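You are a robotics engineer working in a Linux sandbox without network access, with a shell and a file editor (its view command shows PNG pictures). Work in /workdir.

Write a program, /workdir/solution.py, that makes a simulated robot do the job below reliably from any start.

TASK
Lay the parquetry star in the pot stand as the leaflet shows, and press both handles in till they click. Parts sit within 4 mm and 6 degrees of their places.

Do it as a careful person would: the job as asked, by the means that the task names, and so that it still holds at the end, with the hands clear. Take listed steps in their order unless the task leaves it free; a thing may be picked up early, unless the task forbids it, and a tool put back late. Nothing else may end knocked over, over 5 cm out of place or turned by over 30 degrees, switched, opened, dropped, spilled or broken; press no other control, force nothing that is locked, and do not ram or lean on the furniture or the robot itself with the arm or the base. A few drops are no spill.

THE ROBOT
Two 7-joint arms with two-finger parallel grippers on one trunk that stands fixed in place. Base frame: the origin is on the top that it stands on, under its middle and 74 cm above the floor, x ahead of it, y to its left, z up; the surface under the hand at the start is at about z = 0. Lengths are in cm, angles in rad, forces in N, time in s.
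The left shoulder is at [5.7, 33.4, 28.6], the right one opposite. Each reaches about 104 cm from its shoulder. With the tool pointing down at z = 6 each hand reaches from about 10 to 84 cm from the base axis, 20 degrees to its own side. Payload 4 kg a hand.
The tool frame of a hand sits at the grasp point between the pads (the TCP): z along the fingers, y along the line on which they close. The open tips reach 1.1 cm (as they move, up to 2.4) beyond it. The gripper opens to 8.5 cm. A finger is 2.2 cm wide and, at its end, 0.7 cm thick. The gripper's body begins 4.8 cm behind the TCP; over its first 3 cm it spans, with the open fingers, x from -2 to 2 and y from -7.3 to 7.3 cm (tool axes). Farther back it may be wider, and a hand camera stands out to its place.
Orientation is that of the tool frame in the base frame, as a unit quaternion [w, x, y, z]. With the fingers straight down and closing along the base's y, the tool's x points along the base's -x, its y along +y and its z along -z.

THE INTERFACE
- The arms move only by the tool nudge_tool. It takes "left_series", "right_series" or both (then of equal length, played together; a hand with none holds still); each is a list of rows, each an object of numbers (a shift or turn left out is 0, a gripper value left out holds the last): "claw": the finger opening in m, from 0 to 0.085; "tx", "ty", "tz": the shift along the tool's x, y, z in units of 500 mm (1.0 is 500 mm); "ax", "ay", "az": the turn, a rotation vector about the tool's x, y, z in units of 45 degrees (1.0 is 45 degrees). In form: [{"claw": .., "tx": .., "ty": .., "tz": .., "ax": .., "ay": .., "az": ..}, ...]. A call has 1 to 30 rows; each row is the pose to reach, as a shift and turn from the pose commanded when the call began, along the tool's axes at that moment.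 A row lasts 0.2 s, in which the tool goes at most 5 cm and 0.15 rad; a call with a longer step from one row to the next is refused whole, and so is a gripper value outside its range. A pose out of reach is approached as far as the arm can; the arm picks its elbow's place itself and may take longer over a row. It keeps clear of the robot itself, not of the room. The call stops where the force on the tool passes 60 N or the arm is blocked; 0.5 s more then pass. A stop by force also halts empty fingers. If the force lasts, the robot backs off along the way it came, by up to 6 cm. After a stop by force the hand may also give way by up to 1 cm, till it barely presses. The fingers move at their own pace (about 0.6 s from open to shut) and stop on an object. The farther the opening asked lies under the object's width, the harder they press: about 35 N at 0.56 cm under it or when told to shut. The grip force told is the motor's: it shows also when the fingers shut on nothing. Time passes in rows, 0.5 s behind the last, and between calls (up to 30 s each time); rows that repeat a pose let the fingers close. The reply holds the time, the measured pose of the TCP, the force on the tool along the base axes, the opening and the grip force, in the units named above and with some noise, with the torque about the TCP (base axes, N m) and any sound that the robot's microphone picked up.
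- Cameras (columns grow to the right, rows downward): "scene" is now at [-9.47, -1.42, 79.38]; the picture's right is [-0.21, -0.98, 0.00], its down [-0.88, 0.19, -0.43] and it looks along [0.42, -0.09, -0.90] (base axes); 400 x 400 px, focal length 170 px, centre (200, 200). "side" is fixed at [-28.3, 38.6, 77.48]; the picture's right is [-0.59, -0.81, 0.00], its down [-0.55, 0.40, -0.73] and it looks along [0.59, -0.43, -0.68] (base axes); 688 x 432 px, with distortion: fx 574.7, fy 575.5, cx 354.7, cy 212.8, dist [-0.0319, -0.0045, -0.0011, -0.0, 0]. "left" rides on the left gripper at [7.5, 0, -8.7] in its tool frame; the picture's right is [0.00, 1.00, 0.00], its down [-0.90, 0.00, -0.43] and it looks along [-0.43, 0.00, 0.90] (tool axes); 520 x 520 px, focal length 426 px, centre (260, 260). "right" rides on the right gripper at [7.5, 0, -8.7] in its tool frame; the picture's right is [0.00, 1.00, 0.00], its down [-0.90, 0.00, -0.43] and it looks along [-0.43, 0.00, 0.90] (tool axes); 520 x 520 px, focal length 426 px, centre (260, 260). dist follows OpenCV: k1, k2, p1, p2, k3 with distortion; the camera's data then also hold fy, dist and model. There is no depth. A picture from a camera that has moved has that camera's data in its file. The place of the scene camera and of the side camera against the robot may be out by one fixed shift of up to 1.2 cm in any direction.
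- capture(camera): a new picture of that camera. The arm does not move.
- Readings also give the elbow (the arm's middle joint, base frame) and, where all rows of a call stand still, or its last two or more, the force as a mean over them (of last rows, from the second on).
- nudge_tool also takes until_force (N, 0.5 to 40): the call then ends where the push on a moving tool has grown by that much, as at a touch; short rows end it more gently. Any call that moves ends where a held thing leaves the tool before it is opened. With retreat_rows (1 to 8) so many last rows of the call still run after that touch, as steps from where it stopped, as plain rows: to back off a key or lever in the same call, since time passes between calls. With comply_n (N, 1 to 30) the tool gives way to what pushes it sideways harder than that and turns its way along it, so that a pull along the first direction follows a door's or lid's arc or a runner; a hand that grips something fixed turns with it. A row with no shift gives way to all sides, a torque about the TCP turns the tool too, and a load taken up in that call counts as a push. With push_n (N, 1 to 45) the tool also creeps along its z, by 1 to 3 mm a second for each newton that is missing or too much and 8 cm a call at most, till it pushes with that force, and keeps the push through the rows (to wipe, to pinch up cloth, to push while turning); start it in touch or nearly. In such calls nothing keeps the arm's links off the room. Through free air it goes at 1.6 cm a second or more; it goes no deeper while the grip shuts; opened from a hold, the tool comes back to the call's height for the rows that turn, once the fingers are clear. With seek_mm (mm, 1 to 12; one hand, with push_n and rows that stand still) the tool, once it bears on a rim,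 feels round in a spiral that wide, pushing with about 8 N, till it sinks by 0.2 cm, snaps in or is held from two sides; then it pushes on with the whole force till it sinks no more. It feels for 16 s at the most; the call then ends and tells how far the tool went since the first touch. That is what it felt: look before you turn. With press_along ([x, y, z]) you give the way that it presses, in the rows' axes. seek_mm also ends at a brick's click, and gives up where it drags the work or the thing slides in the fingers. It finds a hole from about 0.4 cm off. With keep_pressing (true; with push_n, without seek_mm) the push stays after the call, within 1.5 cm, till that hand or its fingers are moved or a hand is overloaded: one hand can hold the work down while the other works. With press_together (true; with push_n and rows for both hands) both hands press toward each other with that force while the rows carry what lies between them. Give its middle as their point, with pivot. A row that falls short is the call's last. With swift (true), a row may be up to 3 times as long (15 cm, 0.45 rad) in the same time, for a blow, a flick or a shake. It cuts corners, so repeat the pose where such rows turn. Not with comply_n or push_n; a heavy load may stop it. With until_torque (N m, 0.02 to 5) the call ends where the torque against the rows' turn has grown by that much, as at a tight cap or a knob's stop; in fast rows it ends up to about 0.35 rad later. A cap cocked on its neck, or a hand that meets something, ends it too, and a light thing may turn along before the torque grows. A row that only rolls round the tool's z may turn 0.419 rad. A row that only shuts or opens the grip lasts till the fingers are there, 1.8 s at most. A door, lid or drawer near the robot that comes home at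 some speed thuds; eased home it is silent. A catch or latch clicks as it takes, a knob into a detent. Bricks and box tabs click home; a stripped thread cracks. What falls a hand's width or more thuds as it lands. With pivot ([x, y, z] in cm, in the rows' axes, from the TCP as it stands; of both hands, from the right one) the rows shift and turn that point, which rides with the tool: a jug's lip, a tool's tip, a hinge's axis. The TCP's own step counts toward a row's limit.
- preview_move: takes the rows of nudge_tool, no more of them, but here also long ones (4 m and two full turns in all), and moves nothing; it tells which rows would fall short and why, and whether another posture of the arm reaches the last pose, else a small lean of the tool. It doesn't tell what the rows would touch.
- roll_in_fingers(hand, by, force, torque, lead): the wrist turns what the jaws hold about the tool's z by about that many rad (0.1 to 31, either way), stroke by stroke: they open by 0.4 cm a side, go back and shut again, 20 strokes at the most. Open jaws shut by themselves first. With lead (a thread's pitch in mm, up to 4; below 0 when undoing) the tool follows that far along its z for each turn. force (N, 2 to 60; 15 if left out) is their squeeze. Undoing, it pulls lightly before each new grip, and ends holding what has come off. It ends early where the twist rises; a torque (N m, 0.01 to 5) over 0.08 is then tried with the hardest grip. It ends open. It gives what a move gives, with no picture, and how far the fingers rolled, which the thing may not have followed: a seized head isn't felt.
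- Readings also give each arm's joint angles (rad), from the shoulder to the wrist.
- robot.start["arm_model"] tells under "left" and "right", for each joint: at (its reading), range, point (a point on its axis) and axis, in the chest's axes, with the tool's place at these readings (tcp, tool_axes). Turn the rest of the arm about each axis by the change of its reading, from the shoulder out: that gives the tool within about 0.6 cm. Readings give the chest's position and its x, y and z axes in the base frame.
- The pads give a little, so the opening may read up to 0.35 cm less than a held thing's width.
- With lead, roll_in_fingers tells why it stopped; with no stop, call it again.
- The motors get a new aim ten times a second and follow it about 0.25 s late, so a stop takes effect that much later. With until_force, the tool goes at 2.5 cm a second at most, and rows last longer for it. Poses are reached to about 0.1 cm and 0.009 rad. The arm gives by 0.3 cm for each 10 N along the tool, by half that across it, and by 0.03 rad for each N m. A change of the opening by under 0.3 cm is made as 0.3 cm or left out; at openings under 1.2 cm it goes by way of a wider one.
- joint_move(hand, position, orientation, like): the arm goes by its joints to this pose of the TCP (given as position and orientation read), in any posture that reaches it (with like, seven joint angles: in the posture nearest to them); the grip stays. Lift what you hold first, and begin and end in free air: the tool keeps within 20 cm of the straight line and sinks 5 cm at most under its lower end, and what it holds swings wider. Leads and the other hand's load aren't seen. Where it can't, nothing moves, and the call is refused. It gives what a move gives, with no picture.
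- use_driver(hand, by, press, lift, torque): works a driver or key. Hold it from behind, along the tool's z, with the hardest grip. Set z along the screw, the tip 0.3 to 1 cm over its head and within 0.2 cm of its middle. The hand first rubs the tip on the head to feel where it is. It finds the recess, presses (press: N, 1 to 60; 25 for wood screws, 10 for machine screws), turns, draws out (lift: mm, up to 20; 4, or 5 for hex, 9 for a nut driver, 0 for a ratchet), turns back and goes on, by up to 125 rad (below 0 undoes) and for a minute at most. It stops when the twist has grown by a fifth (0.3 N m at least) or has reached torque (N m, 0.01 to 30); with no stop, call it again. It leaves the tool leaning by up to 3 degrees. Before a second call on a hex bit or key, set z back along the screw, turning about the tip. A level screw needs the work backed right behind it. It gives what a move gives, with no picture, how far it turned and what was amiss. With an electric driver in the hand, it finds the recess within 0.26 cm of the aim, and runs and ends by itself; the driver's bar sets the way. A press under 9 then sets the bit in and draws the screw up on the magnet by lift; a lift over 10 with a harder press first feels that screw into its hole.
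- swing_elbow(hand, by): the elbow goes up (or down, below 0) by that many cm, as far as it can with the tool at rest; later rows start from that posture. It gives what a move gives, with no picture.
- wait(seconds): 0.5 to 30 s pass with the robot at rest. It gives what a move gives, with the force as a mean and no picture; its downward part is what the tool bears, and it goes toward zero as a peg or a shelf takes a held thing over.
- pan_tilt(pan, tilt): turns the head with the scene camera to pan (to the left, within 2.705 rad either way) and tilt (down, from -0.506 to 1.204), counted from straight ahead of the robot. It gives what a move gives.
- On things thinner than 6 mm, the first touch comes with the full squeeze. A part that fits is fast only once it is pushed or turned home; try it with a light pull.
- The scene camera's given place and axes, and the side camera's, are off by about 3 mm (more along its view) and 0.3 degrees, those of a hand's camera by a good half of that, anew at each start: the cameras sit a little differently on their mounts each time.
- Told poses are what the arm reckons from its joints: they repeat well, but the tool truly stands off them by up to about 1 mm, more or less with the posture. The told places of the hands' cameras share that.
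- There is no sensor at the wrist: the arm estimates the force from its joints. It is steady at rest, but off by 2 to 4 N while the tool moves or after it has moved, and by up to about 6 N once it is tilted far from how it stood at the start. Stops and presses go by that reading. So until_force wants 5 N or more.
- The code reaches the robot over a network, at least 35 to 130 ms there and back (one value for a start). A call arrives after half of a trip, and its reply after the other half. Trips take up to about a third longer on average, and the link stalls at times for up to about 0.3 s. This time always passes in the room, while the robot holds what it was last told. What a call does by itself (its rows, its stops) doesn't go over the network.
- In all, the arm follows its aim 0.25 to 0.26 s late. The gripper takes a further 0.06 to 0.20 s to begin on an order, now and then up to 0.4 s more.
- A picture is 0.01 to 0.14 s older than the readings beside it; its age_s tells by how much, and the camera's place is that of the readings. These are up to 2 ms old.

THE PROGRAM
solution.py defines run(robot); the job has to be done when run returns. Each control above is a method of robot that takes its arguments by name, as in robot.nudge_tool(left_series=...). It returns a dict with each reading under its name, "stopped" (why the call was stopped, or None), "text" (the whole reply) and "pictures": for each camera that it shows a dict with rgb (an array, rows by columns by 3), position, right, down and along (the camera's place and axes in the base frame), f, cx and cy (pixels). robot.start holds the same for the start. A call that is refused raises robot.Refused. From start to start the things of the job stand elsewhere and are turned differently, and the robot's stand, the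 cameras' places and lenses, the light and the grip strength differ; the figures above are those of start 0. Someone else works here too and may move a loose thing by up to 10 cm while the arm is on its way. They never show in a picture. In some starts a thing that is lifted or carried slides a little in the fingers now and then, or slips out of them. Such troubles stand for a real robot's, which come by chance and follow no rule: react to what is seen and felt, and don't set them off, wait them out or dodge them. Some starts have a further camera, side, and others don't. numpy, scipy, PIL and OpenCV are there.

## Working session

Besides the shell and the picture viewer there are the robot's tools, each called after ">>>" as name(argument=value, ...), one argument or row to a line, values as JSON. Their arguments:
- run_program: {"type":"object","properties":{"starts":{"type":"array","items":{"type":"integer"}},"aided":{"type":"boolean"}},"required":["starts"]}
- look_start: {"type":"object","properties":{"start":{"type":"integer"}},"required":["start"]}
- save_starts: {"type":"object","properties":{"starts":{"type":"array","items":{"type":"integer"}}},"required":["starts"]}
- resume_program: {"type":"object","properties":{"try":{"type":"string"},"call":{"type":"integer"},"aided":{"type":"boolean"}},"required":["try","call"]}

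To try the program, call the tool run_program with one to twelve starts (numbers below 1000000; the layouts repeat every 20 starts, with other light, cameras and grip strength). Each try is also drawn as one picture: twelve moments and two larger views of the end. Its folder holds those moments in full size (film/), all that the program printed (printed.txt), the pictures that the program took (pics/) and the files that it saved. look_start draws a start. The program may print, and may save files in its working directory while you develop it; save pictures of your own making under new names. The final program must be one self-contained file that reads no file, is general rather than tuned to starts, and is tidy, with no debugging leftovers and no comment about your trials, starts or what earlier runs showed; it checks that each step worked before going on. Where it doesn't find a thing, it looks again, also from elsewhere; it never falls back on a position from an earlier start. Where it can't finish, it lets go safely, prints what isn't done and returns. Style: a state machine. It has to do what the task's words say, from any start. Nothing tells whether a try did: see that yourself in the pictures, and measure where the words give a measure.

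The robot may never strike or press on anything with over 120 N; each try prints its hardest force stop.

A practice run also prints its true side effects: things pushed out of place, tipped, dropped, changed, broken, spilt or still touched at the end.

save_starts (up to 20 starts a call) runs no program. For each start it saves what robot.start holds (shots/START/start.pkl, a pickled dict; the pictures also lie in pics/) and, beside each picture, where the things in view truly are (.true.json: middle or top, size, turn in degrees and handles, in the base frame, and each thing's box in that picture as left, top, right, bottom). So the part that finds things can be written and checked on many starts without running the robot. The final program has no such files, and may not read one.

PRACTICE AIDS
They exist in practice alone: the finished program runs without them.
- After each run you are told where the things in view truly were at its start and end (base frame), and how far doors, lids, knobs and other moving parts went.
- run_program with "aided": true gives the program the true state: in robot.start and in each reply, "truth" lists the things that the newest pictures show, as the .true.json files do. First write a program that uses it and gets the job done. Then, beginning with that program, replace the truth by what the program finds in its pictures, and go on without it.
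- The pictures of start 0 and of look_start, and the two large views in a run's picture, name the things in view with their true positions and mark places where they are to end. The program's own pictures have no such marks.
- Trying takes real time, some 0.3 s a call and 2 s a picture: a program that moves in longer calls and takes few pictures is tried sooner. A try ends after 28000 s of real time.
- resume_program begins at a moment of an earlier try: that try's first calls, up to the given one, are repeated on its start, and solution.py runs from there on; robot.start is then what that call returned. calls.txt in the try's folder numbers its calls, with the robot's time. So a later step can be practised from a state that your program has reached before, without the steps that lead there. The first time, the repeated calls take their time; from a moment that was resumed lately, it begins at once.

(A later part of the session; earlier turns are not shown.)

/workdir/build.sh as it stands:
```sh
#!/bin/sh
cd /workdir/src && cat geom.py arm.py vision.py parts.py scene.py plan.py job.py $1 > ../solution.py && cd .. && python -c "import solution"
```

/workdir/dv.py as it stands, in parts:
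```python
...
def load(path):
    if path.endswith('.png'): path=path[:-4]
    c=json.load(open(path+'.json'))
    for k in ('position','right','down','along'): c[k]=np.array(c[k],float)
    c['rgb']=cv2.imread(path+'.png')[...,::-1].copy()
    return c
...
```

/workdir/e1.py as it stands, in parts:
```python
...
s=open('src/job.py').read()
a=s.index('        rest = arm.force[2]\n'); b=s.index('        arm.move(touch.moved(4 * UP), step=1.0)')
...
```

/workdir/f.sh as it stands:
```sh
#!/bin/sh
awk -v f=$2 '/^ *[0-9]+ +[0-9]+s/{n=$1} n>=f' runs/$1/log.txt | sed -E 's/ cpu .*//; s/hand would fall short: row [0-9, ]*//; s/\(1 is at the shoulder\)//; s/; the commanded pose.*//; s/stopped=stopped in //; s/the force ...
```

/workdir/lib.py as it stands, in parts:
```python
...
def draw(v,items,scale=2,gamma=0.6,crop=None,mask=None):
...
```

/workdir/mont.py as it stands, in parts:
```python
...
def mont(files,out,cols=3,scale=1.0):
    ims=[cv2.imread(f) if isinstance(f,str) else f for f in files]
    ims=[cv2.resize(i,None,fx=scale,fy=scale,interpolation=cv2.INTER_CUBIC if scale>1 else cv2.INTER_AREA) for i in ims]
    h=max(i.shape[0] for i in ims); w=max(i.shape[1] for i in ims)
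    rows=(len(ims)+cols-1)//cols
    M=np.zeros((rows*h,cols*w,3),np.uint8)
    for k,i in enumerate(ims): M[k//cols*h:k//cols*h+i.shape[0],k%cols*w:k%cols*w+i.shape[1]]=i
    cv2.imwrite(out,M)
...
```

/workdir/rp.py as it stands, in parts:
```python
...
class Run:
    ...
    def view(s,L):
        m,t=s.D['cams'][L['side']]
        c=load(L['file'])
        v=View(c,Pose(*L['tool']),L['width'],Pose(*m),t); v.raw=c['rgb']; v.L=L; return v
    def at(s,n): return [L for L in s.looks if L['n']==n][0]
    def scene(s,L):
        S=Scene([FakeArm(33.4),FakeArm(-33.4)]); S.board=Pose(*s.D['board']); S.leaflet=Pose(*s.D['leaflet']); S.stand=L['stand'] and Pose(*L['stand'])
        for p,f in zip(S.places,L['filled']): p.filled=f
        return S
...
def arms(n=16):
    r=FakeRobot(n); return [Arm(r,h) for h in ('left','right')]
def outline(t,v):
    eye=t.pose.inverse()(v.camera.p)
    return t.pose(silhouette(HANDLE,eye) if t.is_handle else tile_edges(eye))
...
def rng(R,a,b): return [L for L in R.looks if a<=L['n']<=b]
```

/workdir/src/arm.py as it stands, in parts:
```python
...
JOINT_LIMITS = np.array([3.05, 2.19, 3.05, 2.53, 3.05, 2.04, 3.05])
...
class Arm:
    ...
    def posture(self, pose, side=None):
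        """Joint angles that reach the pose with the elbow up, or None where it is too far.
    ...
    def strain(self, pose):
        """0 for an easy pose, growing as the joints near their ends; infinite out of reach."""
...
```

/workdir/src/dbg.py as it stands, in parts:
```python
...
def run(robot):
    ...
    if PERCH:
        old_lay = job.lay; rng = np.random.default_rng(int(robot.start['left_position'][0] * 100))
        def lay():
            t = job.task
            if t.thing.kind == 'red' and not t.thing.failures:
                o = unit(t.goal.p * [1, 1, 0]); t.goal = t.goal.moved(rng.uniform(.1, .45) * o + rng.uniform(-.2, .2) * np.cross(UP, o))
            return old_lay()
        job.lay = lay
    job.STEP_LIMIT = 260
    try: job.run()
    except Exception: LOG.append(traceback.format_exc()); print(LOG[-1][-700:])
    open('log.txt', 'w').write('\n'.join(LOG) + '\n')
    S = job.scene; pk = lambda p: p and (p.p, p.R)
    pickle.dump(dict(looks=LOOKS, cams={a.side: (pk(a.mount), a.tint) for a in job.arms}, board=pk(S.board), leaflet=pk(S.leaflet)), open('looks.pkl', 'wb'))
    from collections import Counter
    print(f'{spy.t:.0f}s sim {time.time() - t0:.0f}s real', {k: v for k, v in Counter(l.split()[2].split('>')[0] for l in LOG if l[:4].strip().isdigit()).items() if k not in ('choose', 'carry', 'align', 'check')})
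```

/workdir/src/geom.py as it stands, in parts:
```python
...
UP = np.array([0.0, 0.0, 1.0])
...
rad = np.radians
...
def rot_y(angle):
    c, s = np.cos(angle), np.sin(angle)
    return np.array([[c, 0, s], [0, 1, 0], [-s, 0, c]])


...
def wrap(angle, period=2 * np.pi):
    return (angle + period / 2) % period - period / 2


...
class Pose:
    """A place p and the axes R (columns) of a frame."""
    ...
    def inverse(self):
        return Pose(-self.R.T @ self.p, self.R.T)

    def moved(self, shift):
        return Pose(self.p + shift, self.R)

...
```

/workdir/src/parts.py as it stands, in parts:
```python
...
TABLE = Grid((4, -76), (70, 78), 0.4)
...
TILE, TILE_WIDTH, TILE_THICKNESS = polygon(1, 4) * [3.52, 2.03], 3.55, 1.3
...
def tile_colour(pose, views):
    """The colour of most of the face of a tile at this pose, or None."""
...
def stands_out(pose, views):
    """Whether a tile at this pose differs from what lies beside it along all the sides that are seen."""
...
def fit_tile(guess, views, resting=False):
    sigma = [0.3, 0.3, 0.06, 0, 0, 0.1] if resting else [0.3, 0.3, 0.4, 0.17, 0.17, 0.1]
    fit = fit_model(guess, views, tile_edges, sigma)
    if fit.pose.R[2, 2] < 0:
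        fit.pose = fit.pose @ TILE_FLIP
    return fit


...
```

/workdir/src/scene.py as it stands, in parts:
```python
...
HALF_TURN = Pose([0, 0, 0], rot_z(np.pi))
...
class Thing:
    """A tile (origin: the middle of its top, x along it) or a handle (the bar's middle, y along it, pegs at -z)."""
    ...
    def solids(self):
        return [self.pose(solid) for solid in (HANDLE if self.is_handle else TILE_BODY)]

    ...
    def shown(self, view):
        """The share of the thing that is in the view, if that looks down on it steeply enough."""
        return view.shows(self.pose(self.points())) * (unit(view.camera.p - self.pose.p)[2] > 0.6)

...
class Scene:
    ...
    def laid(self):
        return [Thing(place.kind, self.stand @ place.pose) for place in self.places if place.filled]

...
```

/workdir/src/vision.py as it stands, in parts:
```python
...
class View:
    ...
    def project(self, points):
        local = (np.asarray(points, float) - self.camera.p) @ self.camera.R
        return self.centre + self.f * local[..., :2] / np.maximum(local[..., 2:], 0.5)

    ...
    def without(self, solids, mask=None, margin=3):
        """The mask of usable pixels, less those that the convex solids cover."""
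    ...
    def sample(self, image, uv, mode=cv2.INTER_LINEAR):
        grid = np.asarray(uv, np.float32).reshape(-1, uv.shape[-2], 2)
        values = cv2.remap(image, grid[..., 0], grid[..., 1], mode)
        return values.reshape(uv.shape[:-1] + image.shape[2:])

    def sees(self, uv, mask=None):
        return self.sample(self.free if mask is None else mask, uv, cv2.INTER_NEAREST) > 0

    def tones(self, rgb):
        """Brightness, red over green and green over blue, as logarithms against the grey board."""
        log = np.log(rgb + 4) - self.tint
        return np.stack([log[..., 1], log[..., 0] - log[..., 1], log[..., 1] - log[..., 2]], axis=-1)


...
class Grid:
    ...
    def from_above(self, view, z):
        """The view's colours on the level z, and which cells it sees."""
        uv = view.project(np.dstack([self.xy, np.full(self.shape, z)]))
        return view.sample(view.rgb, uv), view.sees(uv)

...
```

View /workdir/runs/047_start6018/film.png

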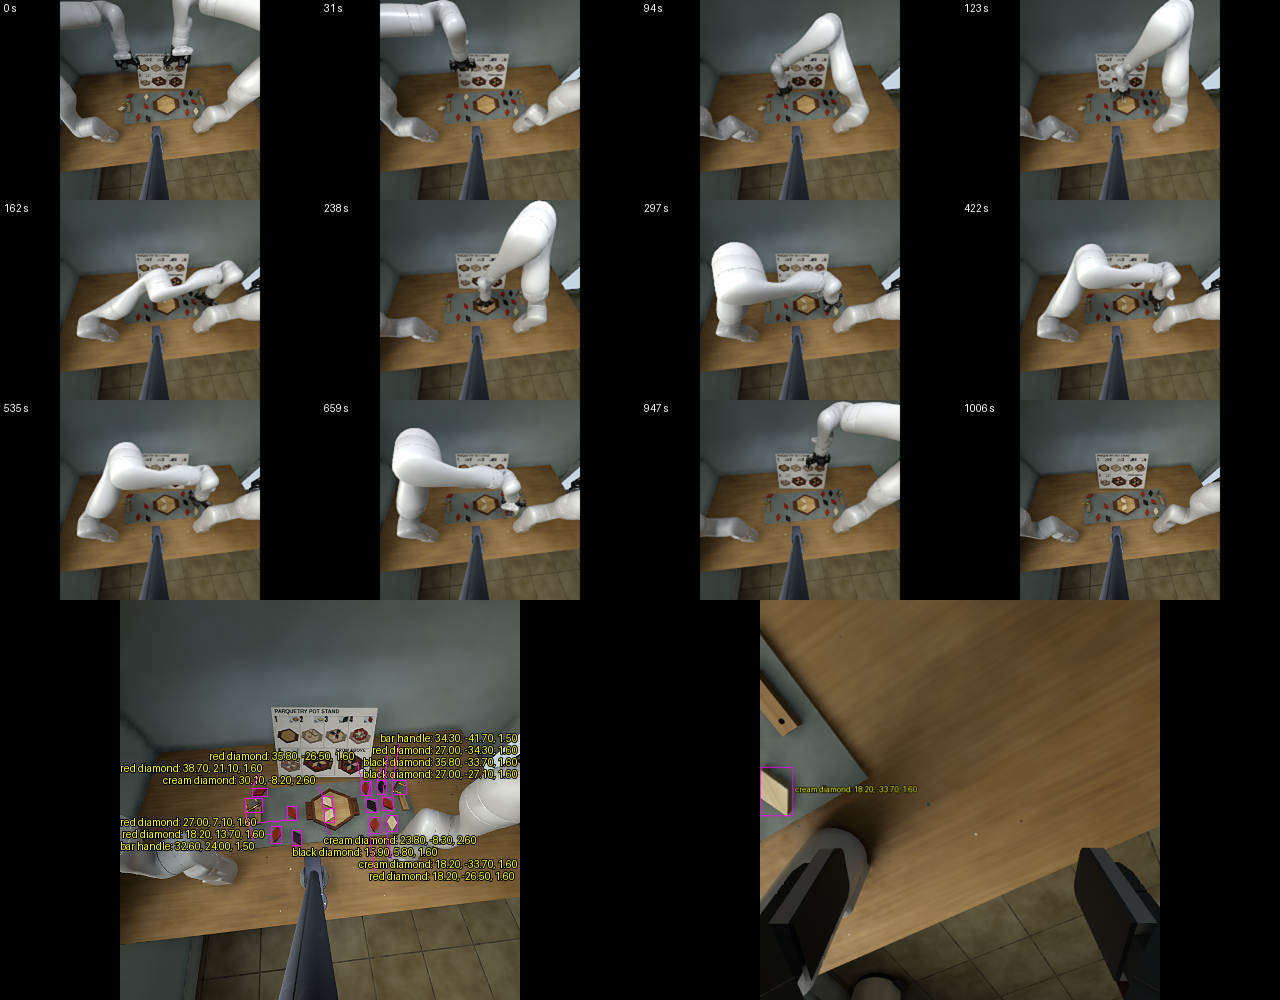

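```bash
cd /workdir && cp solution.py v/final_candidate2.py && cat w5.py w6.py; python w5.py 047_start6018 150 1010 | cut -c1-170 | head -120
```

```text
from rp import *
import sys
def seq(d):
    F=sorted((f for f in glob.glob(d+'/pics/*.json') if '/000_' not in f),key=lambda f:int(os.path.basename(f).split('_')[0]))
    T=[l.split() for l in open(d+'/calls.txt') if 'capture' in l]; out=[]
    for f,t in zip(F,T):
        c=json.load(open(f)); cam=Pose(c['position'],np.stack([c['right'],c['down'],c['along']],1)); tool=cam@NOM.inverse()
        out.append((int(t[0]),float(t[1]),os.path.basename(f)[:-5],tool))
    return out
if __name__=='__main__':
    d=glob.glob('runs/'+sys.argv[1])[0]; a,b=float(sys.argv[2]),float(sys.argv[3])
    print(' | '.join(f"{f.split('_')[0]}{f.split('_')[1][0]} {t:.0f}s {p.p[0]:.0f},{p.p[1]:.0f},{p.p[2]:.0f}" for n,t,f,p in seq(d) if a<t<b))
from w5 import *
d=glob.glob('runs/'+sys.argv[1])[0]; P=np.array(eval(sys.argv[2]),float); want=list(map(int,sys.argv[3:])); ims=[]
for n,t,f,p in seq(d):
    if int(f.split('_')[0]) in want:
        v=mkview(f'{d}/pics/{f}.png'); dist=np.linalg.norm(v.camera.p-P); im=draw(v,[],scale=dist/426*150/9.5,crop=(P,150))
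        im=np.ascontiguousarray(im); cv2.putText(im,f'{f} {t:.0f}s',(4,16),0,.5,(0,255,0),1); ims.append(im)
mont(ims,'v/a.png',4)
101l 153s 19,-28,15 | 104l 156s 18,-34,9 | 115l 168s 17,-27,18 | 119l 172s 17,-27,18 | 130l 188s 17,-27,18 | 142r 217s 22,28,14 | 145r 220s 28,28,9 | 155r 235s 24,-8,8 | 
```

```bash
cd /workdir && sed -i 's/job.STEP_LIMIT = 260/job.STEP_LIMIT = 420/' src/dbg.py && ./build.sh dbg.py
```

```text
(no output)
```

>>> run_program(
  starts=[6018,6012],
)

```text
start 6018: the program ran to its end; ended at 958 s after 633 calls; force stops 0; side effects: none; picture: runs/048_start6018/film.png
truly, at the start (base frame, cm): cream diamond middle [27.1, 27.6, 1.2], turned 97.0 degrees; black diamond middle [15.9, 5.8, 1.6], turned -153.0 degrees; cream diamond middle [18.2, -33.7, 1.6], turned -14.0 degrees; black diamond middle [27.0, -27.1, 1.6], turned 24.0 degrees; cream diamond middle [35.8, 6.5, 1.6], turned -8.0 degrees; black diamond middle [35.8, -33.7, 1.6], turned -8.0 degrees; red diamond middle [27.0, 7.1, 1.6], turned 24.0 degrees; red diamond middle [18.2, 13.7, 1.6], turned -14.0 degrees; red diamond middle [38.7, 21.1, 1.6], turned -63.0 degrees; red diamond middle [18.2, -26.5, 1.6], turned -14.0 degrees; red diamond middle [35.8, -26.5, 1.6], turned -8.0 degrees; red diamond middle [27.0, -34.3, 1.6], turned 24.0 degrees; bar handle middle [32.6, 24.0, 1.5], turned -150.0 degrees; bar handle middle [34.3, -41.7, 1.5], turned 54.0 degrees; parquetry leaflet middle [54.0, -9.3, 13.3], turned -96.0 degrees; pot stand middle [27.0, -10.0, 1.8], turned -90.0 degrees
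truly, at the end (base frame, cm): cream diamond middle [23.8, -8.2, 2.6], turned -30.0 degrees; black diamond middle [15.9, 5.8, 1.6], turned -153.0 degrees; cream diamond middle [18.2, -33.7, 1.6], turned -14.0 degrees; black diamond middle [27.0, -27.1, 1.6], turned 24.0 degrees; cream diamond middle [30.0, -8.2, 2.6], turned 30.0 degrees; black diamond middle [35.8, -33.7, 1.6], turned -8.0 degrees; red diamond middle [27.0, 7.1, 1.6], turned 24.0 degrees; red diamond middle [18.2, 13.7, 1.6], turned -14.0 degrees; red diamond middle [38.7, 21.1, 1.6], turned -63.0 degrees; red diamond middle [18.2, -26.5, 1.6], turned -14.0 degrees; red diamond middle [35.8, -26.5, 1.6], turned -8.0 degrees; red diamond middle [27.0, -34.3, 1.6], turned 24.0 degrees; bar handle middle [32.6, 24.0, 1.5], turned -150.0 degrees; bar handle middle [34.3, -41.7, 1.5], turned 54.0 degrees
Not done: 1 cream not in place; 3 black not in place; 6 red not in place; 2 handle not in place
958s sim 884s real {'retract': 1, 'survey': 8, 'approach': 11, 'pick': 2, 'lay': 2, 'feel': 2, 'search': 9}

start 6012: the program ran to its end; ended at 2529 s after 1722 calls; force stops 0; side effects: none; picture: runs/048_start6012/film.png
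truly, at the start (base frame, cm): cream diamond middle [27.0, 19.3, 1.6], turned 24.0 degrees; black diamond middle [18.2, 11.5, 1.6], turned -14.0 degrees; cream diamond middle [18.2, -28.7, 1.6], turned -14.0 degrees; black diamond middle [27.0, -22.1, 1.6], turned 24.0 degrees; cream diamond middle [39.7, 15.7, 1.6], turned -130.0 degrees; black diamond middle [35.8, -28.7, 1.6], turned -8.0 degrees; red diamond middle [27.0, 12.1, 1.6], turned 24.0 degrees; red diamond middle [18.2, 18.7, 1.6], turned -14.0 degrees; red diamond middle [41.6, 24.5, 1.3], turned 146.0 degrees; red diamond middle [18.2, -21.5, 1.6], turned -14.0 degrees; red diamond middle [35.8, -21.5, 1.6], turned -8.0 degrees; red diamond middle [27.0, -29.3, 1.6], turned 24.0 degrees; bar handle middle [33.9, 26.8, 1.5], turned 4.0 degrees; bar handle middle [36.5, -36.8, 1.5], turned -179.0 degrees; parquetry leaflet middle [55.6, -6.7, 13.3], turned -87.0 degrees; pot stand middle [27.0, -5.0, 1.8], turned -90.0 degrees
truly, at the end (base frame, cm): cream diamond middle [23.9, -3.2, 2.6], turned -29.0 degrees; black diamond middle [27.0, -1.5, 2.6], turned 91.0 degrees; cream diamond middle [27.0, -8.6, 2.6], turned -90.0 degrees; black diamond middle [23.9, -6.9, 2.6], turned 31.0 degrees; cream diamond middle [30.1, -3.2, 2.6], turned -149.0 degrees; black diamond middle [30.2, -6.9, 2.6], turned -30.0 degrees; red diamond middle [24.0, 0.4, 2.6], turned 31.0 degrees; red diamond middle [33.2, -5.0, 2.6], turned 90.0 degrees; red diamond middle [30.1, 0.4, 2.6], turned 151.0 degrees; red diamond middle [20.8, -5.0, 2.6], turned -89.0 degrees; red diamond middle [30.1, -10.5, 2.6], turned 30.0 degrees; red diamond middle [23.9, -10.4, 2.6], turned -29.0 degrees; bar handle middle [27.0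, 4.8, 3.8], turned -90.0 degrees; bar handle middle [27.0, -14.8, 3.8], turned -90.0 degrees
The star is laid and both handles have clicked.
2529s sim 2769s real {'retract': 1, 'survey': 1, 'approach': 60, 'pick': 59, 'lay': 12, 'feel': 12, 'search': 10, 'lost': 7, 'inspect': 6, 'insert': 2, 'press': 2, 'put_aside': 37}
```

```bash
cd /workdir && ./f.sh 048_start6018 0 70 170; echo; ./f.sh 048_start6012 600 400 150 | grep -v -E "approach>pick|pick>put_aside|touch|pick>carry" | head -110
```

```text
   0     2s retract>survey 
   2    50s survey>choose cream:3 black:3 red:6 handle:2
  35    50s choose>approach cream [35.74  6.47  2.24] right w3.55/4.7 cost 0.3 -> 1 
  35    86s approach>pick 
  45    93s pick>carry 
  50    96s carry>align 
  52    96s align>lay 
  53   105s lay>check 
  61   111s check>choose  off [-0.13  0.1   0.2 ] 0.0
  67   111s choose>feel 
  67   122s feel>choose 
  73   122s choose>approach cream [27.08 27.62  1.64] right w3.55/4.7 cost 0.8 -> 2 
  73   130s approach>pick 
  79   138s pick>carry 
  84   146s carry>align 
    way n=15 z 11.1
  87   146s align>lay 
  88   159s lay>check 
    [101] short right [-0.18 -0.08 -0.48] 0.005 q [ 1.36  0.41  0.54  2.3  -0.44  0.51 -0.47]
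 101   165s check>choose  off [ 0.01 -0.08  0.23] -0.2
 107   165s choose>feel 
 107   172s feel>choose 
 112   172s choose>approach cream [ 18.11 -33.7    2.2 ] left w3.55/4.7 cost 1.7 -> 0 
 112   194s approach>search 
 122   226s search>choose cream [ 18.1  -33.81   2.21] 
    [123] preview "left (row 4: the arm would meet the robot's body; short by 1.5 cm and 0.052 rad; another posture of the arm reaches the last pose)"
    [127] joint_move REFUSED it found no way there; nothing moved
    [128] joint_move REFUSED it found no way there; nothing moved
    [129] joint_move REFUSED it found no way there; nothing moved
    [132] joint_move REFUSED it found no way there; nothing moved
    [133] joint_move REFUSED it found no way there; nothing moved
    [134] joint_move None dq 0.02
    [141] preview 'left (row 13: the arm would meet the other arm; short by 0.0 cm and 0.07 rad; another posture of the arm reaches the last pose)'
    [145] joint_move None dq 0.03
    [146] joint_move REFUSED it found no way there; nothing moved
    [147] joint_move None dq 0.02
 150   226s choose>approach cream [ 18.1  -33.81   2.21] left w3.55/4.7 cost 5.3 -> 0 
 150   245s approach>search 
    [151] preview 'left (row 5: the arm would meet the other arm; short by 0.1 cm and 0.105 rad; another posture of the arm reaches the last pose)'
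    [155] joint_move REFUSED it found no way there; nothing moved
    [156] joint_move None dq 0.01
    [157] joint_move None dq 0.02
 163   276s search>choose cream [ 18.14 -33.8    2.21] 
    [164] preview "left (row 4: the arm would meet the robot's body; short by 0.8 cm and 0.035 rad; another posture of the arm reaches the last pose)"
    [168] joint_move None dq 0.01
    [169] joint_move None dq 0.00
    [170] joint_move None dq 0.00
    [177] preview 'left (row 13: the arm would meet the other arm; short by 0.0 cm and 0.07 rad; another posture of the arm reaches the last pose)'
    [181] joint_move None dq 0.03
    [182] joint_move REFUSED it found no way there; nothing moved
    [183] joint_move None dq 0.02
 186   276s choose>approach cream [ 18.14 -33.8    2.21] left w3.55/4.7 cost 8.3 -> 0 
 186   295s approach>search 
    [187] preview 'left (row 5: the arm would meet the other arm; short by 0.2 cm and 0.122 rad; another posture of the arm reaches the last pose)'
    [191] joint_move REFUSED it found no way there; nothing moved
    [192] joint_move None dq 0.01
    [193] joint_move None dq 0.01
 199   324s search>choose cream [ 18.06 -33.85   2.2 ] 
    [201] nudge_tool row 5 (left hand): the arm was blocked (arm near the robot's body)
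    [205] preview 'left (row 11: the arm would meet the other arm; short by 0.0 cm and 0.297 rad; another posture of the arm reaches the last pose)'
    [209] joint_move None dq 0.04
    [210] joint_move REFUSED it found no way there; nothing moved
    [211] joint_move None dq 0.01
 217   324s choose>approach cream [ 18.06 -33.85   2.2 ] left w3.55/4.7 cost 11.3 -> 0 
 217   337s approach>search 
 225   369s search>choose cream [ 18.12 -33.8    2.22] 
    [226] preview "left (row 4: the arm would meet the robot's body; short by 1.5 cm and 0.052 rad; another posture of the arm reaches the last pose)"
    [230] joint_move None dq 0.02
    [231] joint_move None dq 0.01
    [232] joint_move None dq 0.00

 602   815s choose>feel 
 602   824s feel>choose 
 608   824s choose>approach red [18.3  18.66  2.21] right w3.55/4.7 cost 1.1 -> 6 
    [612] short left [-0.37  0.   -0.07] 0.005 q [-2.61  0.49 -1.88  1.85  0.46  1.46  0.12]
 627   861s carry>align 
 629   861s align>lay 
 630   873s lay>check 
    [643] short right [ 0.01 -0.35 -0.43] 0.003 q [ 0.32  0.6  -0.65  2.    0.53  0.71  0.79]
 643   880s check>choose  off [-0.06  0.14  0.51] 0.7
 650   880s choose>feel 
 650   893s feel>choose 
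 657   893s choose>inspect 
 657   908s inspect>choose DDDDDDDDDDDD..[]
 668   908s choose>approach handle [35.54 26.83  1.47] left w7.0/8.3 cost 1.8 -> 13 
 692   944s carry>lost 
    [694] nudge_tool row 1 (left hand): the held thing left the tool
 694   944s lost>search 
 695   958s search>choose handle [35.8  26.83  1.47] 
 705   958s choose>approach handle [35.8  26.83  1.47] left w7.0/8.3 cost 1.4 -> 13 
 716   986s carry>align 
 718   986s align>insert 
 719   995s insert>choose 
 725   995s choose>press 
 725  1015s press>choose 
    [737] nudge_tool stopped=None heard=snap F=[-1.7, 3.8, 21.3] [0.1, -0.8, -0.2]
 738  1015s choose>approach handle [ 34.77 -36.98   1.46] right w1.2/2.8 cost 0.6 -> [ 34.   -46.99   0.65] 
 756  1052s put_aside>choose 
 762  1052s choose>approach handle [ 33.99 -47.02   0.77] right w7.0/8.3 cost 1.4 -> 12 
 773  1071s carry>align 
 775  1071s align>put_aside 
 776  1079s put_aside>lost 
    [779] nudge_tool row 23 (right hand): the held thing left the tool
 779  1080s lost>search 
 780  1093s search>choose handle [ 25.93 -23.31   1.44] 
 790  1093s choose>approach handle [ 25.93 -23.31   1.44] right w7.0/8.3 cost 3.6 -> 12 
 797  1120s pick>search 
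    [802] nudge_tool row 3 (right hand): the held thing left the tool
 804  1133s search>choose handle [ 26.09 -23.47   1.44] 
 814  1133s choose>approach handle [ 26.09 -23.47   1.44] right w7.0/8.3 cost 6.6 -> 12 
 825  1156s carry>align 
 827  1156s align>put_aside 
 828  1168s put_aside>choose 
 834  1168s choose>approach handle [ 25.99 -23.03   1.64] right w7.0/8.3 cost 8.1 -> 12 
 846  1186s carry>align 
 848  1186s align>put_aside 
 849  1198s put_aside>choose 
 855  1198s choose>approach handle [ 25.94 -22.95   1.64] right w7.0/8.3 cost 9.6 -> 12 
 866  1216s carry>align 
 868  1216s align>put_aside 
 869  1228s put_aside>choose 
 875  1228s choose>approach handle [ 25.98 -22.98   1.61] right w7.0/8.3 cost 11.1 -> 12 
 886  1246s carry>align 
 888  1246s align>put_aside 
 889  1258s put_aside>choose 
 895  1258s choose>approach handle [ 26.02 -22.98   1.58] right w7.0/8.3 cost 12.6 -> 12 
 906  1276s carry>align 
 908  1276s align>put_aside 
 909  1287s put_aside>choose 
 915  1287s choose>approach handle [ 25.94 -22.97   1.62] right w7.0/8.3 cost 14.1 -> 12 
 926  1305s carry>align 
 928  1305s align>put_aside 
 929  1317s put_aside>choose 
 935  1317s choose>approach handle [ 25.99 -22.99   1.59] right w7.0/8.3 cost 15.6 -> 12 
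 946  1334s carry>align 
 948  1334s align>put_aside 
 949  1346s put_aside>choose 
 955  1346s choose>approach handle [ 25.98 -23.04   1.67] right w7.0/8.3 cost 17.1 -> 12 
 966  1363s carry>lost 
    [968] nudge_tool row 25 (right hand): the held thing left the tool
 968  1364s lost>search 
 969  1379s search>inspect 
 979  1413s inspect>choose DDDDDDDDDDDD.D[]
 991  1413s choose>approach handle [ 29.6  -23.32   1.46] right w7.0/8.3 cost 1.1 -> 12 
1006  1441s carry>align 
1008  1441s align>put_aside 
1009  1455s put_aside>choose 
1016  1455s choose>approach handle [ 25.9  -22.97   1.59] right w7.0/8.3 cost 3.6 -> 12 
1033  1475s carry>lost 
    [1035] nudge_tool row 22 (right hand): the held thing left the tool
1035  1476s lost>search 
1036  1490s search>inspect 
1046  1523s inspect>choose DDDDDDDDDDDD.D[]
1058  1523s choose>approach handle [ 26.54 -25.86   1.47] left w1.2/2.8 cost 0.4 -> [ 26.   -24.99   1.55] 
    [1065] short left [-0.49 -0.21  0.32] 0.012 q [ 1.09  1.03 -0.28  0.72  0.24  1.42 -0.81]
1077  1565s put_aside>choose 
1083  1565s choose>approach handle [ 25.96 -24.95   1.7 ] right w7.0/8.3 cost 1.5 -> 12 
1101  1598s carry>align 
1103  1598s align>put_aside 
1104  1613s put_aside>choose 
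1111  1613s choose>approach handle [ 26.05 -23.02   1.74] right w7.0/8.3 cost 3.6 -> 12 
1122  1630s carry>align 
1124  1630s align>put_aside 
1125  1642s put_aside>choose 
1131  1642s choose>approach handle [ 26.01 -22.98   1.65] right w7.0/8.3 cost 5.1 -> 12 
1142  1660s carry>align 
1144  1660s align>put_aside 
1145  1672s put_aside>choose 
1151  1672s choose>approach handle [ 26.03 -22.98   1.66] right w7.0/8.3 cost 6.6 -> 12 
1162  1690s carry>align 
1164  1690s align>put_aside 
1165  1702s put_aside>choose 
1171  1702s choose>approach handle [ 25.97 -22.89   1.68] right w7.0/8.3 cost 8.1 -> 12 
1182  1720s carry>align 
1184  1720s align>put_aside 
1185  1732s put_aside>choose 
1191  1732s choose>approach handle [ 26.02 -22.99   1.65] right w7.0/8.3 cost 9.6 -> 12 
1202  1750s carry>align 
1204  1750s align>put_aside 
1205  1763s put_aside>choose 
1211  1763s choose>approach handle [ 26.06 -23.01   1.75] right w7.0/8.3 cost 11.1 -> 12 
```

```bash
cd /workdir && grep -E "align>put_aside|align>insert" runs/048_start6012/log.txt | cut -c1-150 | head -12; grep -E "align>put_aside|align>insert" runs/048_start6012/log.txt | tail -3| cut -c1-150; python - <<'E'
from rp import *
R=Run('048_start6018')
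L=rng(R,113,122); print([(l['n'],l['state']) for l in L])
V=[R.view(l) for l in L]; S=R.scene(L[-1])
t=Thing('cream',Pose(*L[0]['pose'])); S.loose=[t]
for res in (False,True):
    f=fit_tile(t.pose,V,res); print(f.pose.p,f.match,f.shown,tile_colour(f.pose,V),stands_out(f.pose,V))
for v in V:
    print(v.tint,v.tones(v.sample(cv2.blur(v.rgb,(5,5)),v.project(t.pose.p[None])[None]))[0,0], v.sample(v.rgb,v.project(t.pose.p[None])[None])[0,0], t.shown(v))
ims=[draw(v,[(outline(t,v),(0,255,0))],scale=1,gamma=1) for v in V]
R=Run('048_start6012')
for n in (776,828):
    l=R.at(n); v=R.view(l); h=Thing('handle',v.tool@Pose(*l['taken'])); ims.append(draw(v,[(outline(h,v),(0,255,0))],scale=1,gamma=.8))
mont(ims,'v/a.png',2)
E
```

```text
 718   986s align>insert  hold [ 0.18 -0.05  0.06] [ 0.32 -0.56  0.22] stand [26.96 -4.92  2.59] -0.0 cpu 0.8
 775  1071s align>put_aside  hold [-0.05  0.08  0.08] [-0.46 -1.35 -0.2 ] stand [26.9  -4.99  2.59] -0.0 cpu 0.7
 827  1156s align>put_aside  hold [0.04 0.09 0.01] [-0.54 -1.23 -0.37] stand [26.95 -4.99  2.57] -0.2 cpu 1.0
 848  1186s align>put_aside  hold [0.03 0.1  0.01] [-0.67 -1.37 -0.34] stand [26.94 -5.    2.56] -0.2 cpu 0.9
 868  1216s align>put_aside  hold [0.08 0.1  0.05] [-0.61 -1.4  -0.48] stand [26.94 -5.    2.58] -0.3 cpu 0.9
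 888  1246s align>put_aside  hold [0.06 0.09 0.01] [-0.64 -1.31 -0.04] stand [26.94 -5.01  2.59] -0.2 cpu 0.9
 908  1276s align>put_aside  hold [-0.01  0.07  0.06] [-0.51 -1.83 -0.05] stand [26.93 -4.99  2.56] -0.1 cpu 1.0
 928  1305s align>put_aside  hold [-0.    0.11  0.02] [-0.73 -1.39 -0.38] stand [26.92 -4.97  2.58] -0.1 cpu 0.8
 948  1334s align>put_aside  hold [0.01 0.07 0.03] [-0.42 -1.41 -0.25] stand [26.95 -4.97  2.58] -0.2 cpu 0.8
1008  1441s align>put_aside  hold [0.06 0.09 0.06] [-0.77 -1.93 -0.21] stand [26.94 -4.97  2.6 ] -0.2 cpu 0.9
1103  1598s align>put_aside  hold [0.03 0.1  0.06] [-0.72 -1.57 -0.27] stand [26.92 -5.01  2.62] -0.1 cpu 0.8
1124  1630s align>put_aside  hold [0.09 0.11 0.08] [-0.88 -1.15 -0.28] stand [26.91 -4.98  2.6 ] -0.2 cpu 0.9
1651  2420s align>put_aside  hold [-0.47  0.13  0.44] [-0.31 -3.54 -0.49] stand [26.94 -4.99  2.6 ] -0.2 cpu 0.9
1671  2449s align>put_aside  hold [-0.04  0.1   0.08] [-0.51 -1.09 -0.37] stand [26.96 -4.99  2.59] -0.3 cpu 0.9
1691  2478s align>insert  hold [0.12 0.06 0.09] [-0.44 -1.26 -0.03] stand [26.95 -5.01  2.6 ] -0.2 cpu 0.8
[(119, 'approach'), (122, 'approach')]
[ 18.25 -33.77   2.33] 0.9426623251884029 1.0 None True
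[ 18.23 -33.78   2.27] 0.9432412400161927 1.0 None True
[4.49 4.56 4.52] [0.39 0.18 0.25] [153.31 136.68 101.68] 1.0
[4.49 4.56 4.52] [0.35 0.18 0.24] [147.75 131.19  97.48] 1.0
```

View /workdir/v/a.png

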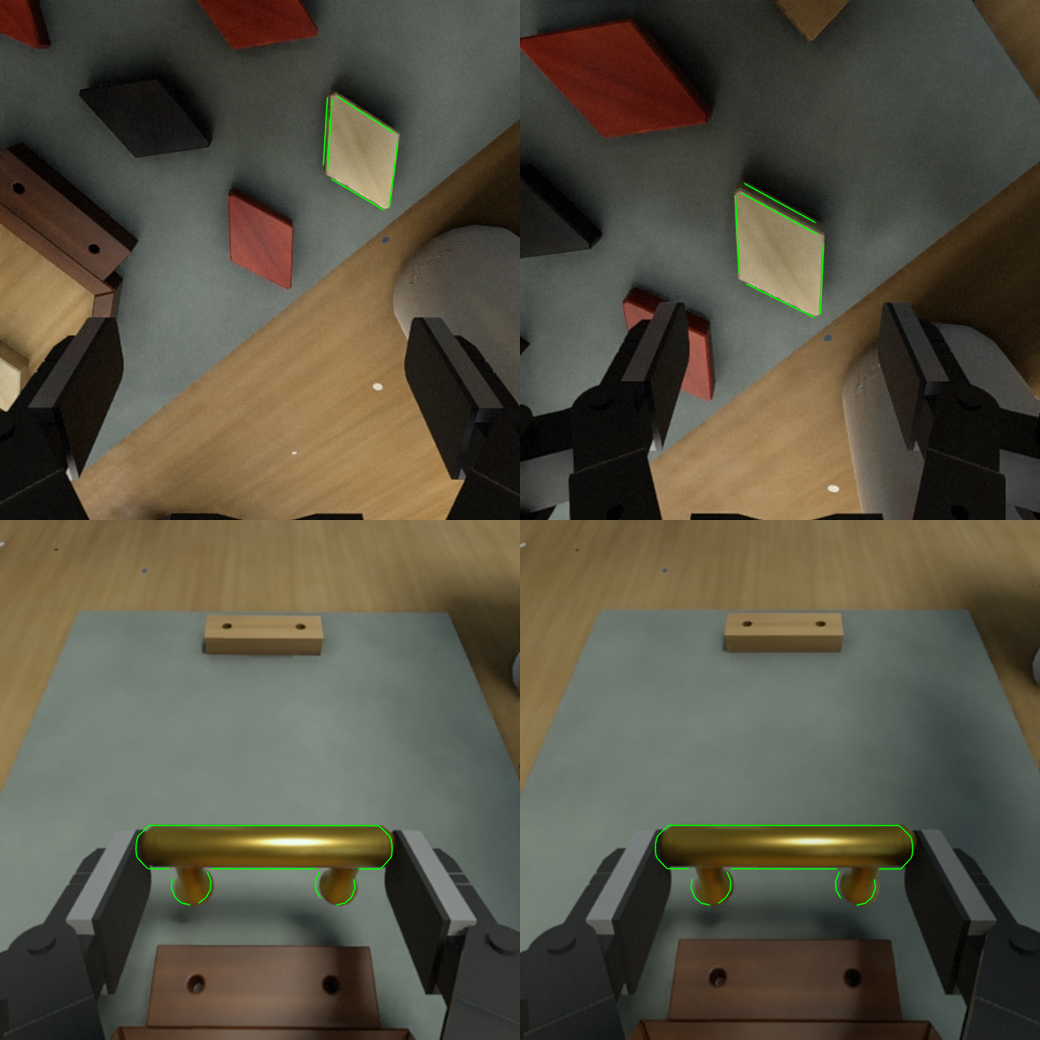

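```bash
cd /workdir && cat > y3.py <<'E'
from rp import *
R=Run('048_start6012'); A=arms(12)[1]
for n in (829-1,849,869):
    l=R.at(n); S=R.scene(l); place=S.places[l['place']]
    for hold in (Pose(*l['hold']),Pose(*l['hold'])@Pose([0,0,0],rot_y(rad(-1.3))),Pose(*l['hold'])@Pose([0,0,0],rot_y(rad(1.3)))):
        for g in (place.pose,place.pose@HALF_TURN):
            tool=S.stand@g@hold.inverse()
            if abs(wrap(tool.yaw-Pose(*l['tool']).yaw))<1: print(tool.p,A.strain(tool),JOINT_LIMITS-np.abs(A.posture(tool)))
E
python y3.py
cat > y4.py <<'E'
from rp import *
from multiprocessing import Pool
SP=np.array([a*np.append(TILE[0],0)+b*np.append(TILE[1],0) for a in np.linspace(-.7,.7,9) for b in np.linspace(-.7,.7,9) if abs(a)+abs(b)<.75])
def tone(v,pose,mask=None):
    uv=v.project(pose(SP)); s=v.sees(uv,mask)
    if s.mean()<.95: return None
    return np.median(v.tones(v.sample(cv2.blur(v.rgb,(5,5)),uv))[s],axis=0)
def one(name):
    try: R=Run(name)
    except Exception: return []
    out=[]; wood={}
    for side in ('left','right'):
        V=[R.view(l) for l in R.looks if l['state']=='survey' and l['side']==side][:4]
        if not V or V[0].tint is None: return []
        B=Pose(*R.D['board']); q=np.abs(B.inverse()(np.dstack([TABLE.xy,np.zeros(TABLE.shape)]))[...,:2])
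        m=((q[...,0]>15)|(q[...,1]>37))&(TABLE.xy[...,0]<B.p[0]+14)&(q[...,1]<58)
        T=np.vstack([v.tones(rgb)[seen&m] for v in V for rgb,seen in [TABLE.from_above(v,0.)]])
        wood[side]=np.median(T,axis=0)
    for l in R.looks:
        if not l['stand']: continue
        if l['state'] in('check','inspect'):
            v=R.view(l); S=R.scene(l); mask=v.without([s for t in S.laid() for s in t.solids()])
            for k,p in enumerate(S.places[:12]):
                if p.filled: t=tone(v,S.stand@p.pose); lab=p.kind
                elif l['state']=='check' and k!=l['cplace']: t=tone(v,(S.stand@p.pose).moved(-1.3*UP),mask); lab='floor'
                else: continue
                if t is not None: out.append((name,l['side'],l['n'],lab,t,wood[l['side']]))
        if l['state']=='approach' and l['kind']!='handle' and Pose(*l['pose']).tilt<.1:
            t=tone(R.view(l),Pose(*l['pose']))
            if t is not None: out.append((name,l['side'],l['n'],'loose '+l['kind'],t,wood[l['side']]))
    return out
names=[d.split('/')[1] for d in sorted(glob.glob('runs/*/looks.pkl'))]
seen={}
for n in names:
    if int(n[:3])>=20 and os.path.exists(f'runs/{n}/log.txt') and 'retract' in open(f'runs/{n}/log.txt').readline(): seen[n.split('start')[1]]=n
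print(len(seen))
with Pool(os.cpu_count()) as P: res=sum(P.map(one,list(seen.values())),[])
pickle.dump(res,open('tones.pkl','wb')); print(len(res))
E
nproc; OMP_NUM_THREADS=1 OPENBLAS_NUM_THREADS=1 timeout 560 python y4.py; python -c "import matplotlib; print(matplotlib.__version__)"
```

```text
[ 26.99 -13.3    5.62] 0.9070058685566588 [1.9  1.12 3.05 0.93 2.68 0.54 0.1 ]
[ 26.99 -13.3    5.65] 0.9052123382655767 [1.9  1.13 3.05 0.92 2.69 0.56 0.1 ]
[ 26.99 -13.29   5.58] 0.9086769018101678 [1.9  1.1  3.05 0.95 2.68 0.52 0.09]
[ 26.91 -13.38   5.71] 0.9080077355237889 [1.9  1.12 3.05 0.93 2.69 0.54 0.09]
[ 26.91 -13.38   5.74] 0.9062025500644032 [1.91 1.14 3.05 0.91 2.69 0.56 0.1 ]
[ 26.91 -13.37   5.68] 0.9096911022851695 [1.9  1.1  3.05 0.95 2.68 0.52 0.09]
[ 26.92 -13.34   5.72] 0.9076233860816338 [1.9  1.12 3.05 0.93 2.69 0.54 0.09]
[ 26.92 -13.35   5.75] 0.9058168173466447 [1.9  1.14 3.05 0.91 2.69 0.56 0.1 ]
[ 26.92 -13.33   5.68] 0.9093077075851741 [1.9  1.1  3.05 0.95 2.68 0.52 0.09]
2
88
26958Traceback (most recent call last):
  File "<string>", line 1, in <module>
    import matplotlib; print(matplotlib.__version__)
    ^^^^^^^^^^^^^^^^^
ModuleNotFoundError: No module named 'matplotlib'
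```

```bash
cd /workdir && cat > y5.py <<'E'
from rp import *
res=pickle.load(open('tones.pkl','rb'))
lab=np.array([r[3] for r in res]); T=np.array([r[4] for r in res]); W=np.array([r[5] for r in res])
col={'cream':(0,200,0),'loose cream':(200,200,0),'floor':(255,0,255),'red':(0,0,255),'loose red':(0,120,255),'black':(0,0,0),'loose black':(120,120,120)}
def scatter(x,y,xr,yr,title,extra=None):
    im=np.full((640,640,3),255,np.uint8); f=lambda a,b:(int((a-xr[0])/(xr[1]-xr[0])*640),int(640-(b-yr[0])/(yr[1]-yr[0])*640))
    for g in np.arange(-2,2,.1):
        cv2.line(im,f(g,-9),f(g,9),(225,225,225)); cv2.line(im,f(-9,g),f(9,g),(225,225,225))
        cv2.putText(im,f'{g:.1f}',(f(g,0)[0],635),0,.35,(0,0,0)); cv2.putText(im,f'{g:.1f}',(2,f(0,g)[1]),0,.35,(0,0,0))
    for k in np.random.default_rng(0).permutation(len(x)): cv2.circle(im,f(x[k],y[k]),1,col[lab[k]],-1)
    if extra is not None:
        for a,b in extra: cv2.circle(im,f(a,b),2,(255,0,0),-1)
    cv2.putText(im,title,(40,20),0,.6,(0,0,0)); return im
if __name__=='__main__':
    c=lambda T:1.5*T[:,1]-.5*T[:,2]
    ims=[scatter(T[:,1],T[:,2],(-.2,.7),(-.2,.9),'r/g vs g/b',W[:,1:]),scatter(c(T),T[:,0],(-.2,.7),(-1.6,1.4),'crit vs bright',zip(c(W),W[:,0])),
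         scatter(T[:,1],W[:,1],(-.1,.6),(.1,.6),'r/g vs wood r/g'),scatter(T[:,1]/W[:,1],T[:,2]/W[:,2],(-.2,1.4),(-.2,1.6),'ratios')]
    mont(ims,'v/a.png',2)
    for k in ('cream','loose cream','floor'):
        m=lab==k; print(k,m.sum(),np.percentile(c(T[m]),[0,.1,1,5,50,95,99,99.9,100]).round(3).tolist())
    print('wood',np.percentile(c(W),[0,1,50,99,100]))
E
python y5.py
```

```text
cream 6997 [-0.09, -0.042, 0.02, 0.05, 0.102, 0.122, 0.13, 0.141, 0.143]
loose cream 542 [-0.029, -0.027, 0.047, 0.069, 0.1, 0.126, 0.152, 0.155, 0.156]
floor 6971 [0.093, 0.119, 0.138, 0.154, 0.179, 0.205, 0.222, 0.246, 1.672]
wood [0.19 0.19 0.23 0.26 0.27]
```

View /workdir/v/a.png

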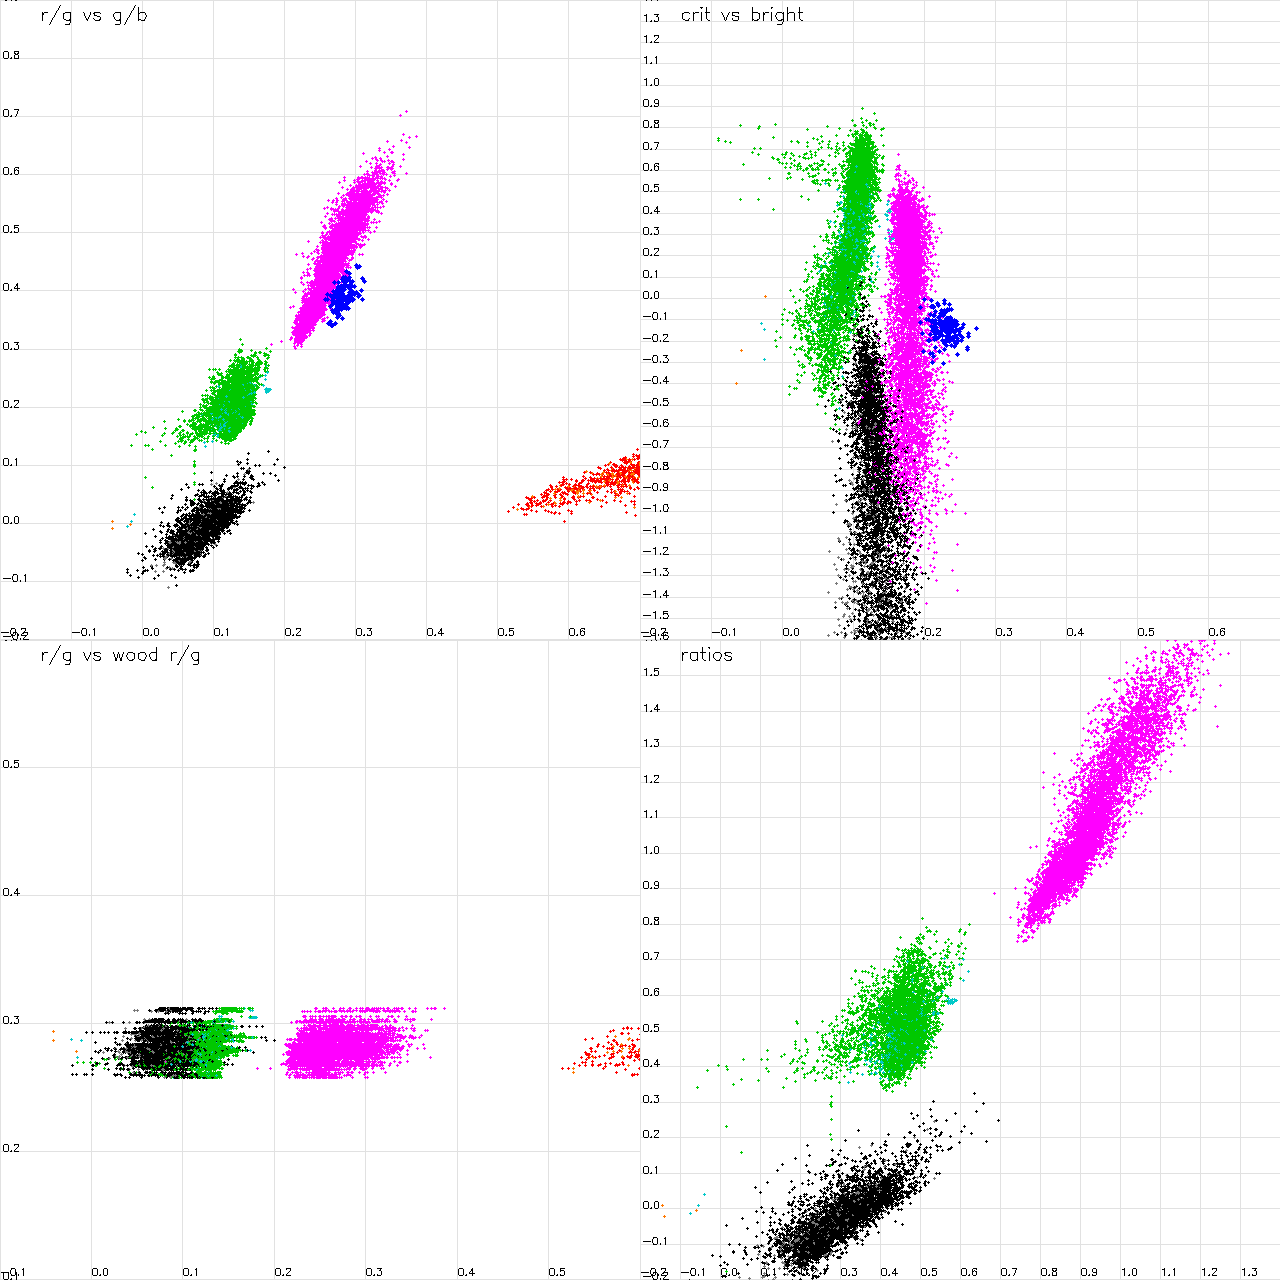

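```bash
cd /workdir && cat > y6.py <<'E'
from y5 import *
def new(tones):
    bright, red, yellow = np.moveaxis(tones, -1, 0)
    warm, pink = red + yellow, red - yellow
    return {"red": (pink > 0.36) & (red > 0.42),
            "black": (pink < 0.17) & ((pink > 0.025) & (yellow < 0.1) & (bright < 0.4) | (warm < 0.6) & (bright < -1.2)),
            "cream": (red + 0.35 * yellow < 0.298) & (yellow > 0.1) & (bright > -1.0)}
rng_=np.random.default_rng(0)
for name,f in (('old',tile_tones),('new',new)):
    for sd in (0.0,0.015):
        X=T[:,None]+rng_.normal(size=(len(T),40,3))*sd
        S={k:v.mean(1)>.6 for k,v in f(X).items()}
        print(name,sd,' | '.join(f"{k}: "+' '.join(f"{c[0]}{S[c][lab==k].sum()}" for c in S)+f"/{(lab==k).sum()}" for k in col))
m=np.char.endswith(lab,'black'); B=T[m]
for lo,hi in ((-3,-2),(-2,-1.5),(-1.5,-1.2),(-1.2,-.9),(-.9,-.5),(-.5,0),(0,1)):
    b=B[(B[:,0]>lo)&(B[:,0]<=hi)]
    if len(b): print(lo,hi,len(b),'pink',np.percentile(b[:,1]-b[:,2],[0,1,50,100]),'y',np.percentile(b[:,2],[0,50,99,100]))
for k in ('cream','floor','red'): print(k,'bright',np.percentile(T[np.char.endswith(lab,k),0],[0,.1,1,50]))
E
python y6.py
```

```text
old 0.0 cream: r0 b0 c6992/6997 | loose cream: r0 b0 c522/542 | floor: r5 b1 c120/6971 | red: r5530 b0 c0/5530 | loose red: r1055 b0 c0/1058 | black: r0 b5320 c0/5320 | loose black: r0 b540 c0/540
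old 0.015 cream: r0 b0 c6973/6997 | loose cream: r0 b0 c521/542 | floor: r5 b1 c66/6971 | red: r5530 b0 c0/5530 | loose red: r1055 b0 c0/1058 | black: r0 b5320 c0/5320 | loose black: r0 b540 c0/540
new 0.0 cream: r0 b0 c6988/6997 | loose cream: r0 b0 c539/542 | floor: r5 b1 c1/6971 | red: r5530 b0 c0/5530 | loose red: r1055 b0 c0/1058 | black: r0 b5320 c0/5320 | loose black: r0 b540 c0/540
new 0.015 cream: r0 b0 c6987/6997 | loose cream: r0 b0 c539/542 | floor: r5 b1 c0/6971 | red: r5530 b0 c0/5530 | loose red: r1055 b0 c0/1058 | black: r0 b5320 c0/5320 | loose black: r0 b540 c0/540
-3 -2 517 pink [-0.    0.01  0.08  0.14] y [-0.09  0.01  0.08  0.11]
-2 -1.5 1115 pink [-0.01  0.03  0.09  0.14] y [-0.08  0.01  0.09  0.12]
-1.5 -1.2 787 pink [0.05 0.06 0.09 0.14] y [-0.07 -0.    0.04  0.08]
-1.2 -0.9 936 pink [0.06 0.07 0.1  0.15] y [-0.11 -0.01  0.03  0.04]
-0.9 -0.5 1532 pink [0.06 0.08 0.1  0.15] y [-0.11 -0.02  0.02  0.03]
-0.5 0 966 pink [0.08 0.08 0.1  0.15] y [-0.09 -0.03 -0.    0.01]
0 1 7 pink [0.09 0.09 0.1  0.12] y [-0.06 -0.04 -0.03 -0.03]
cream bright [-0.61 -0.5  -0.37  0.4 ]
floor bright [-1.43 -1.28 -1.02  0.06]
red bright [-2.32 -2.22 -2.06 -0.74]
```

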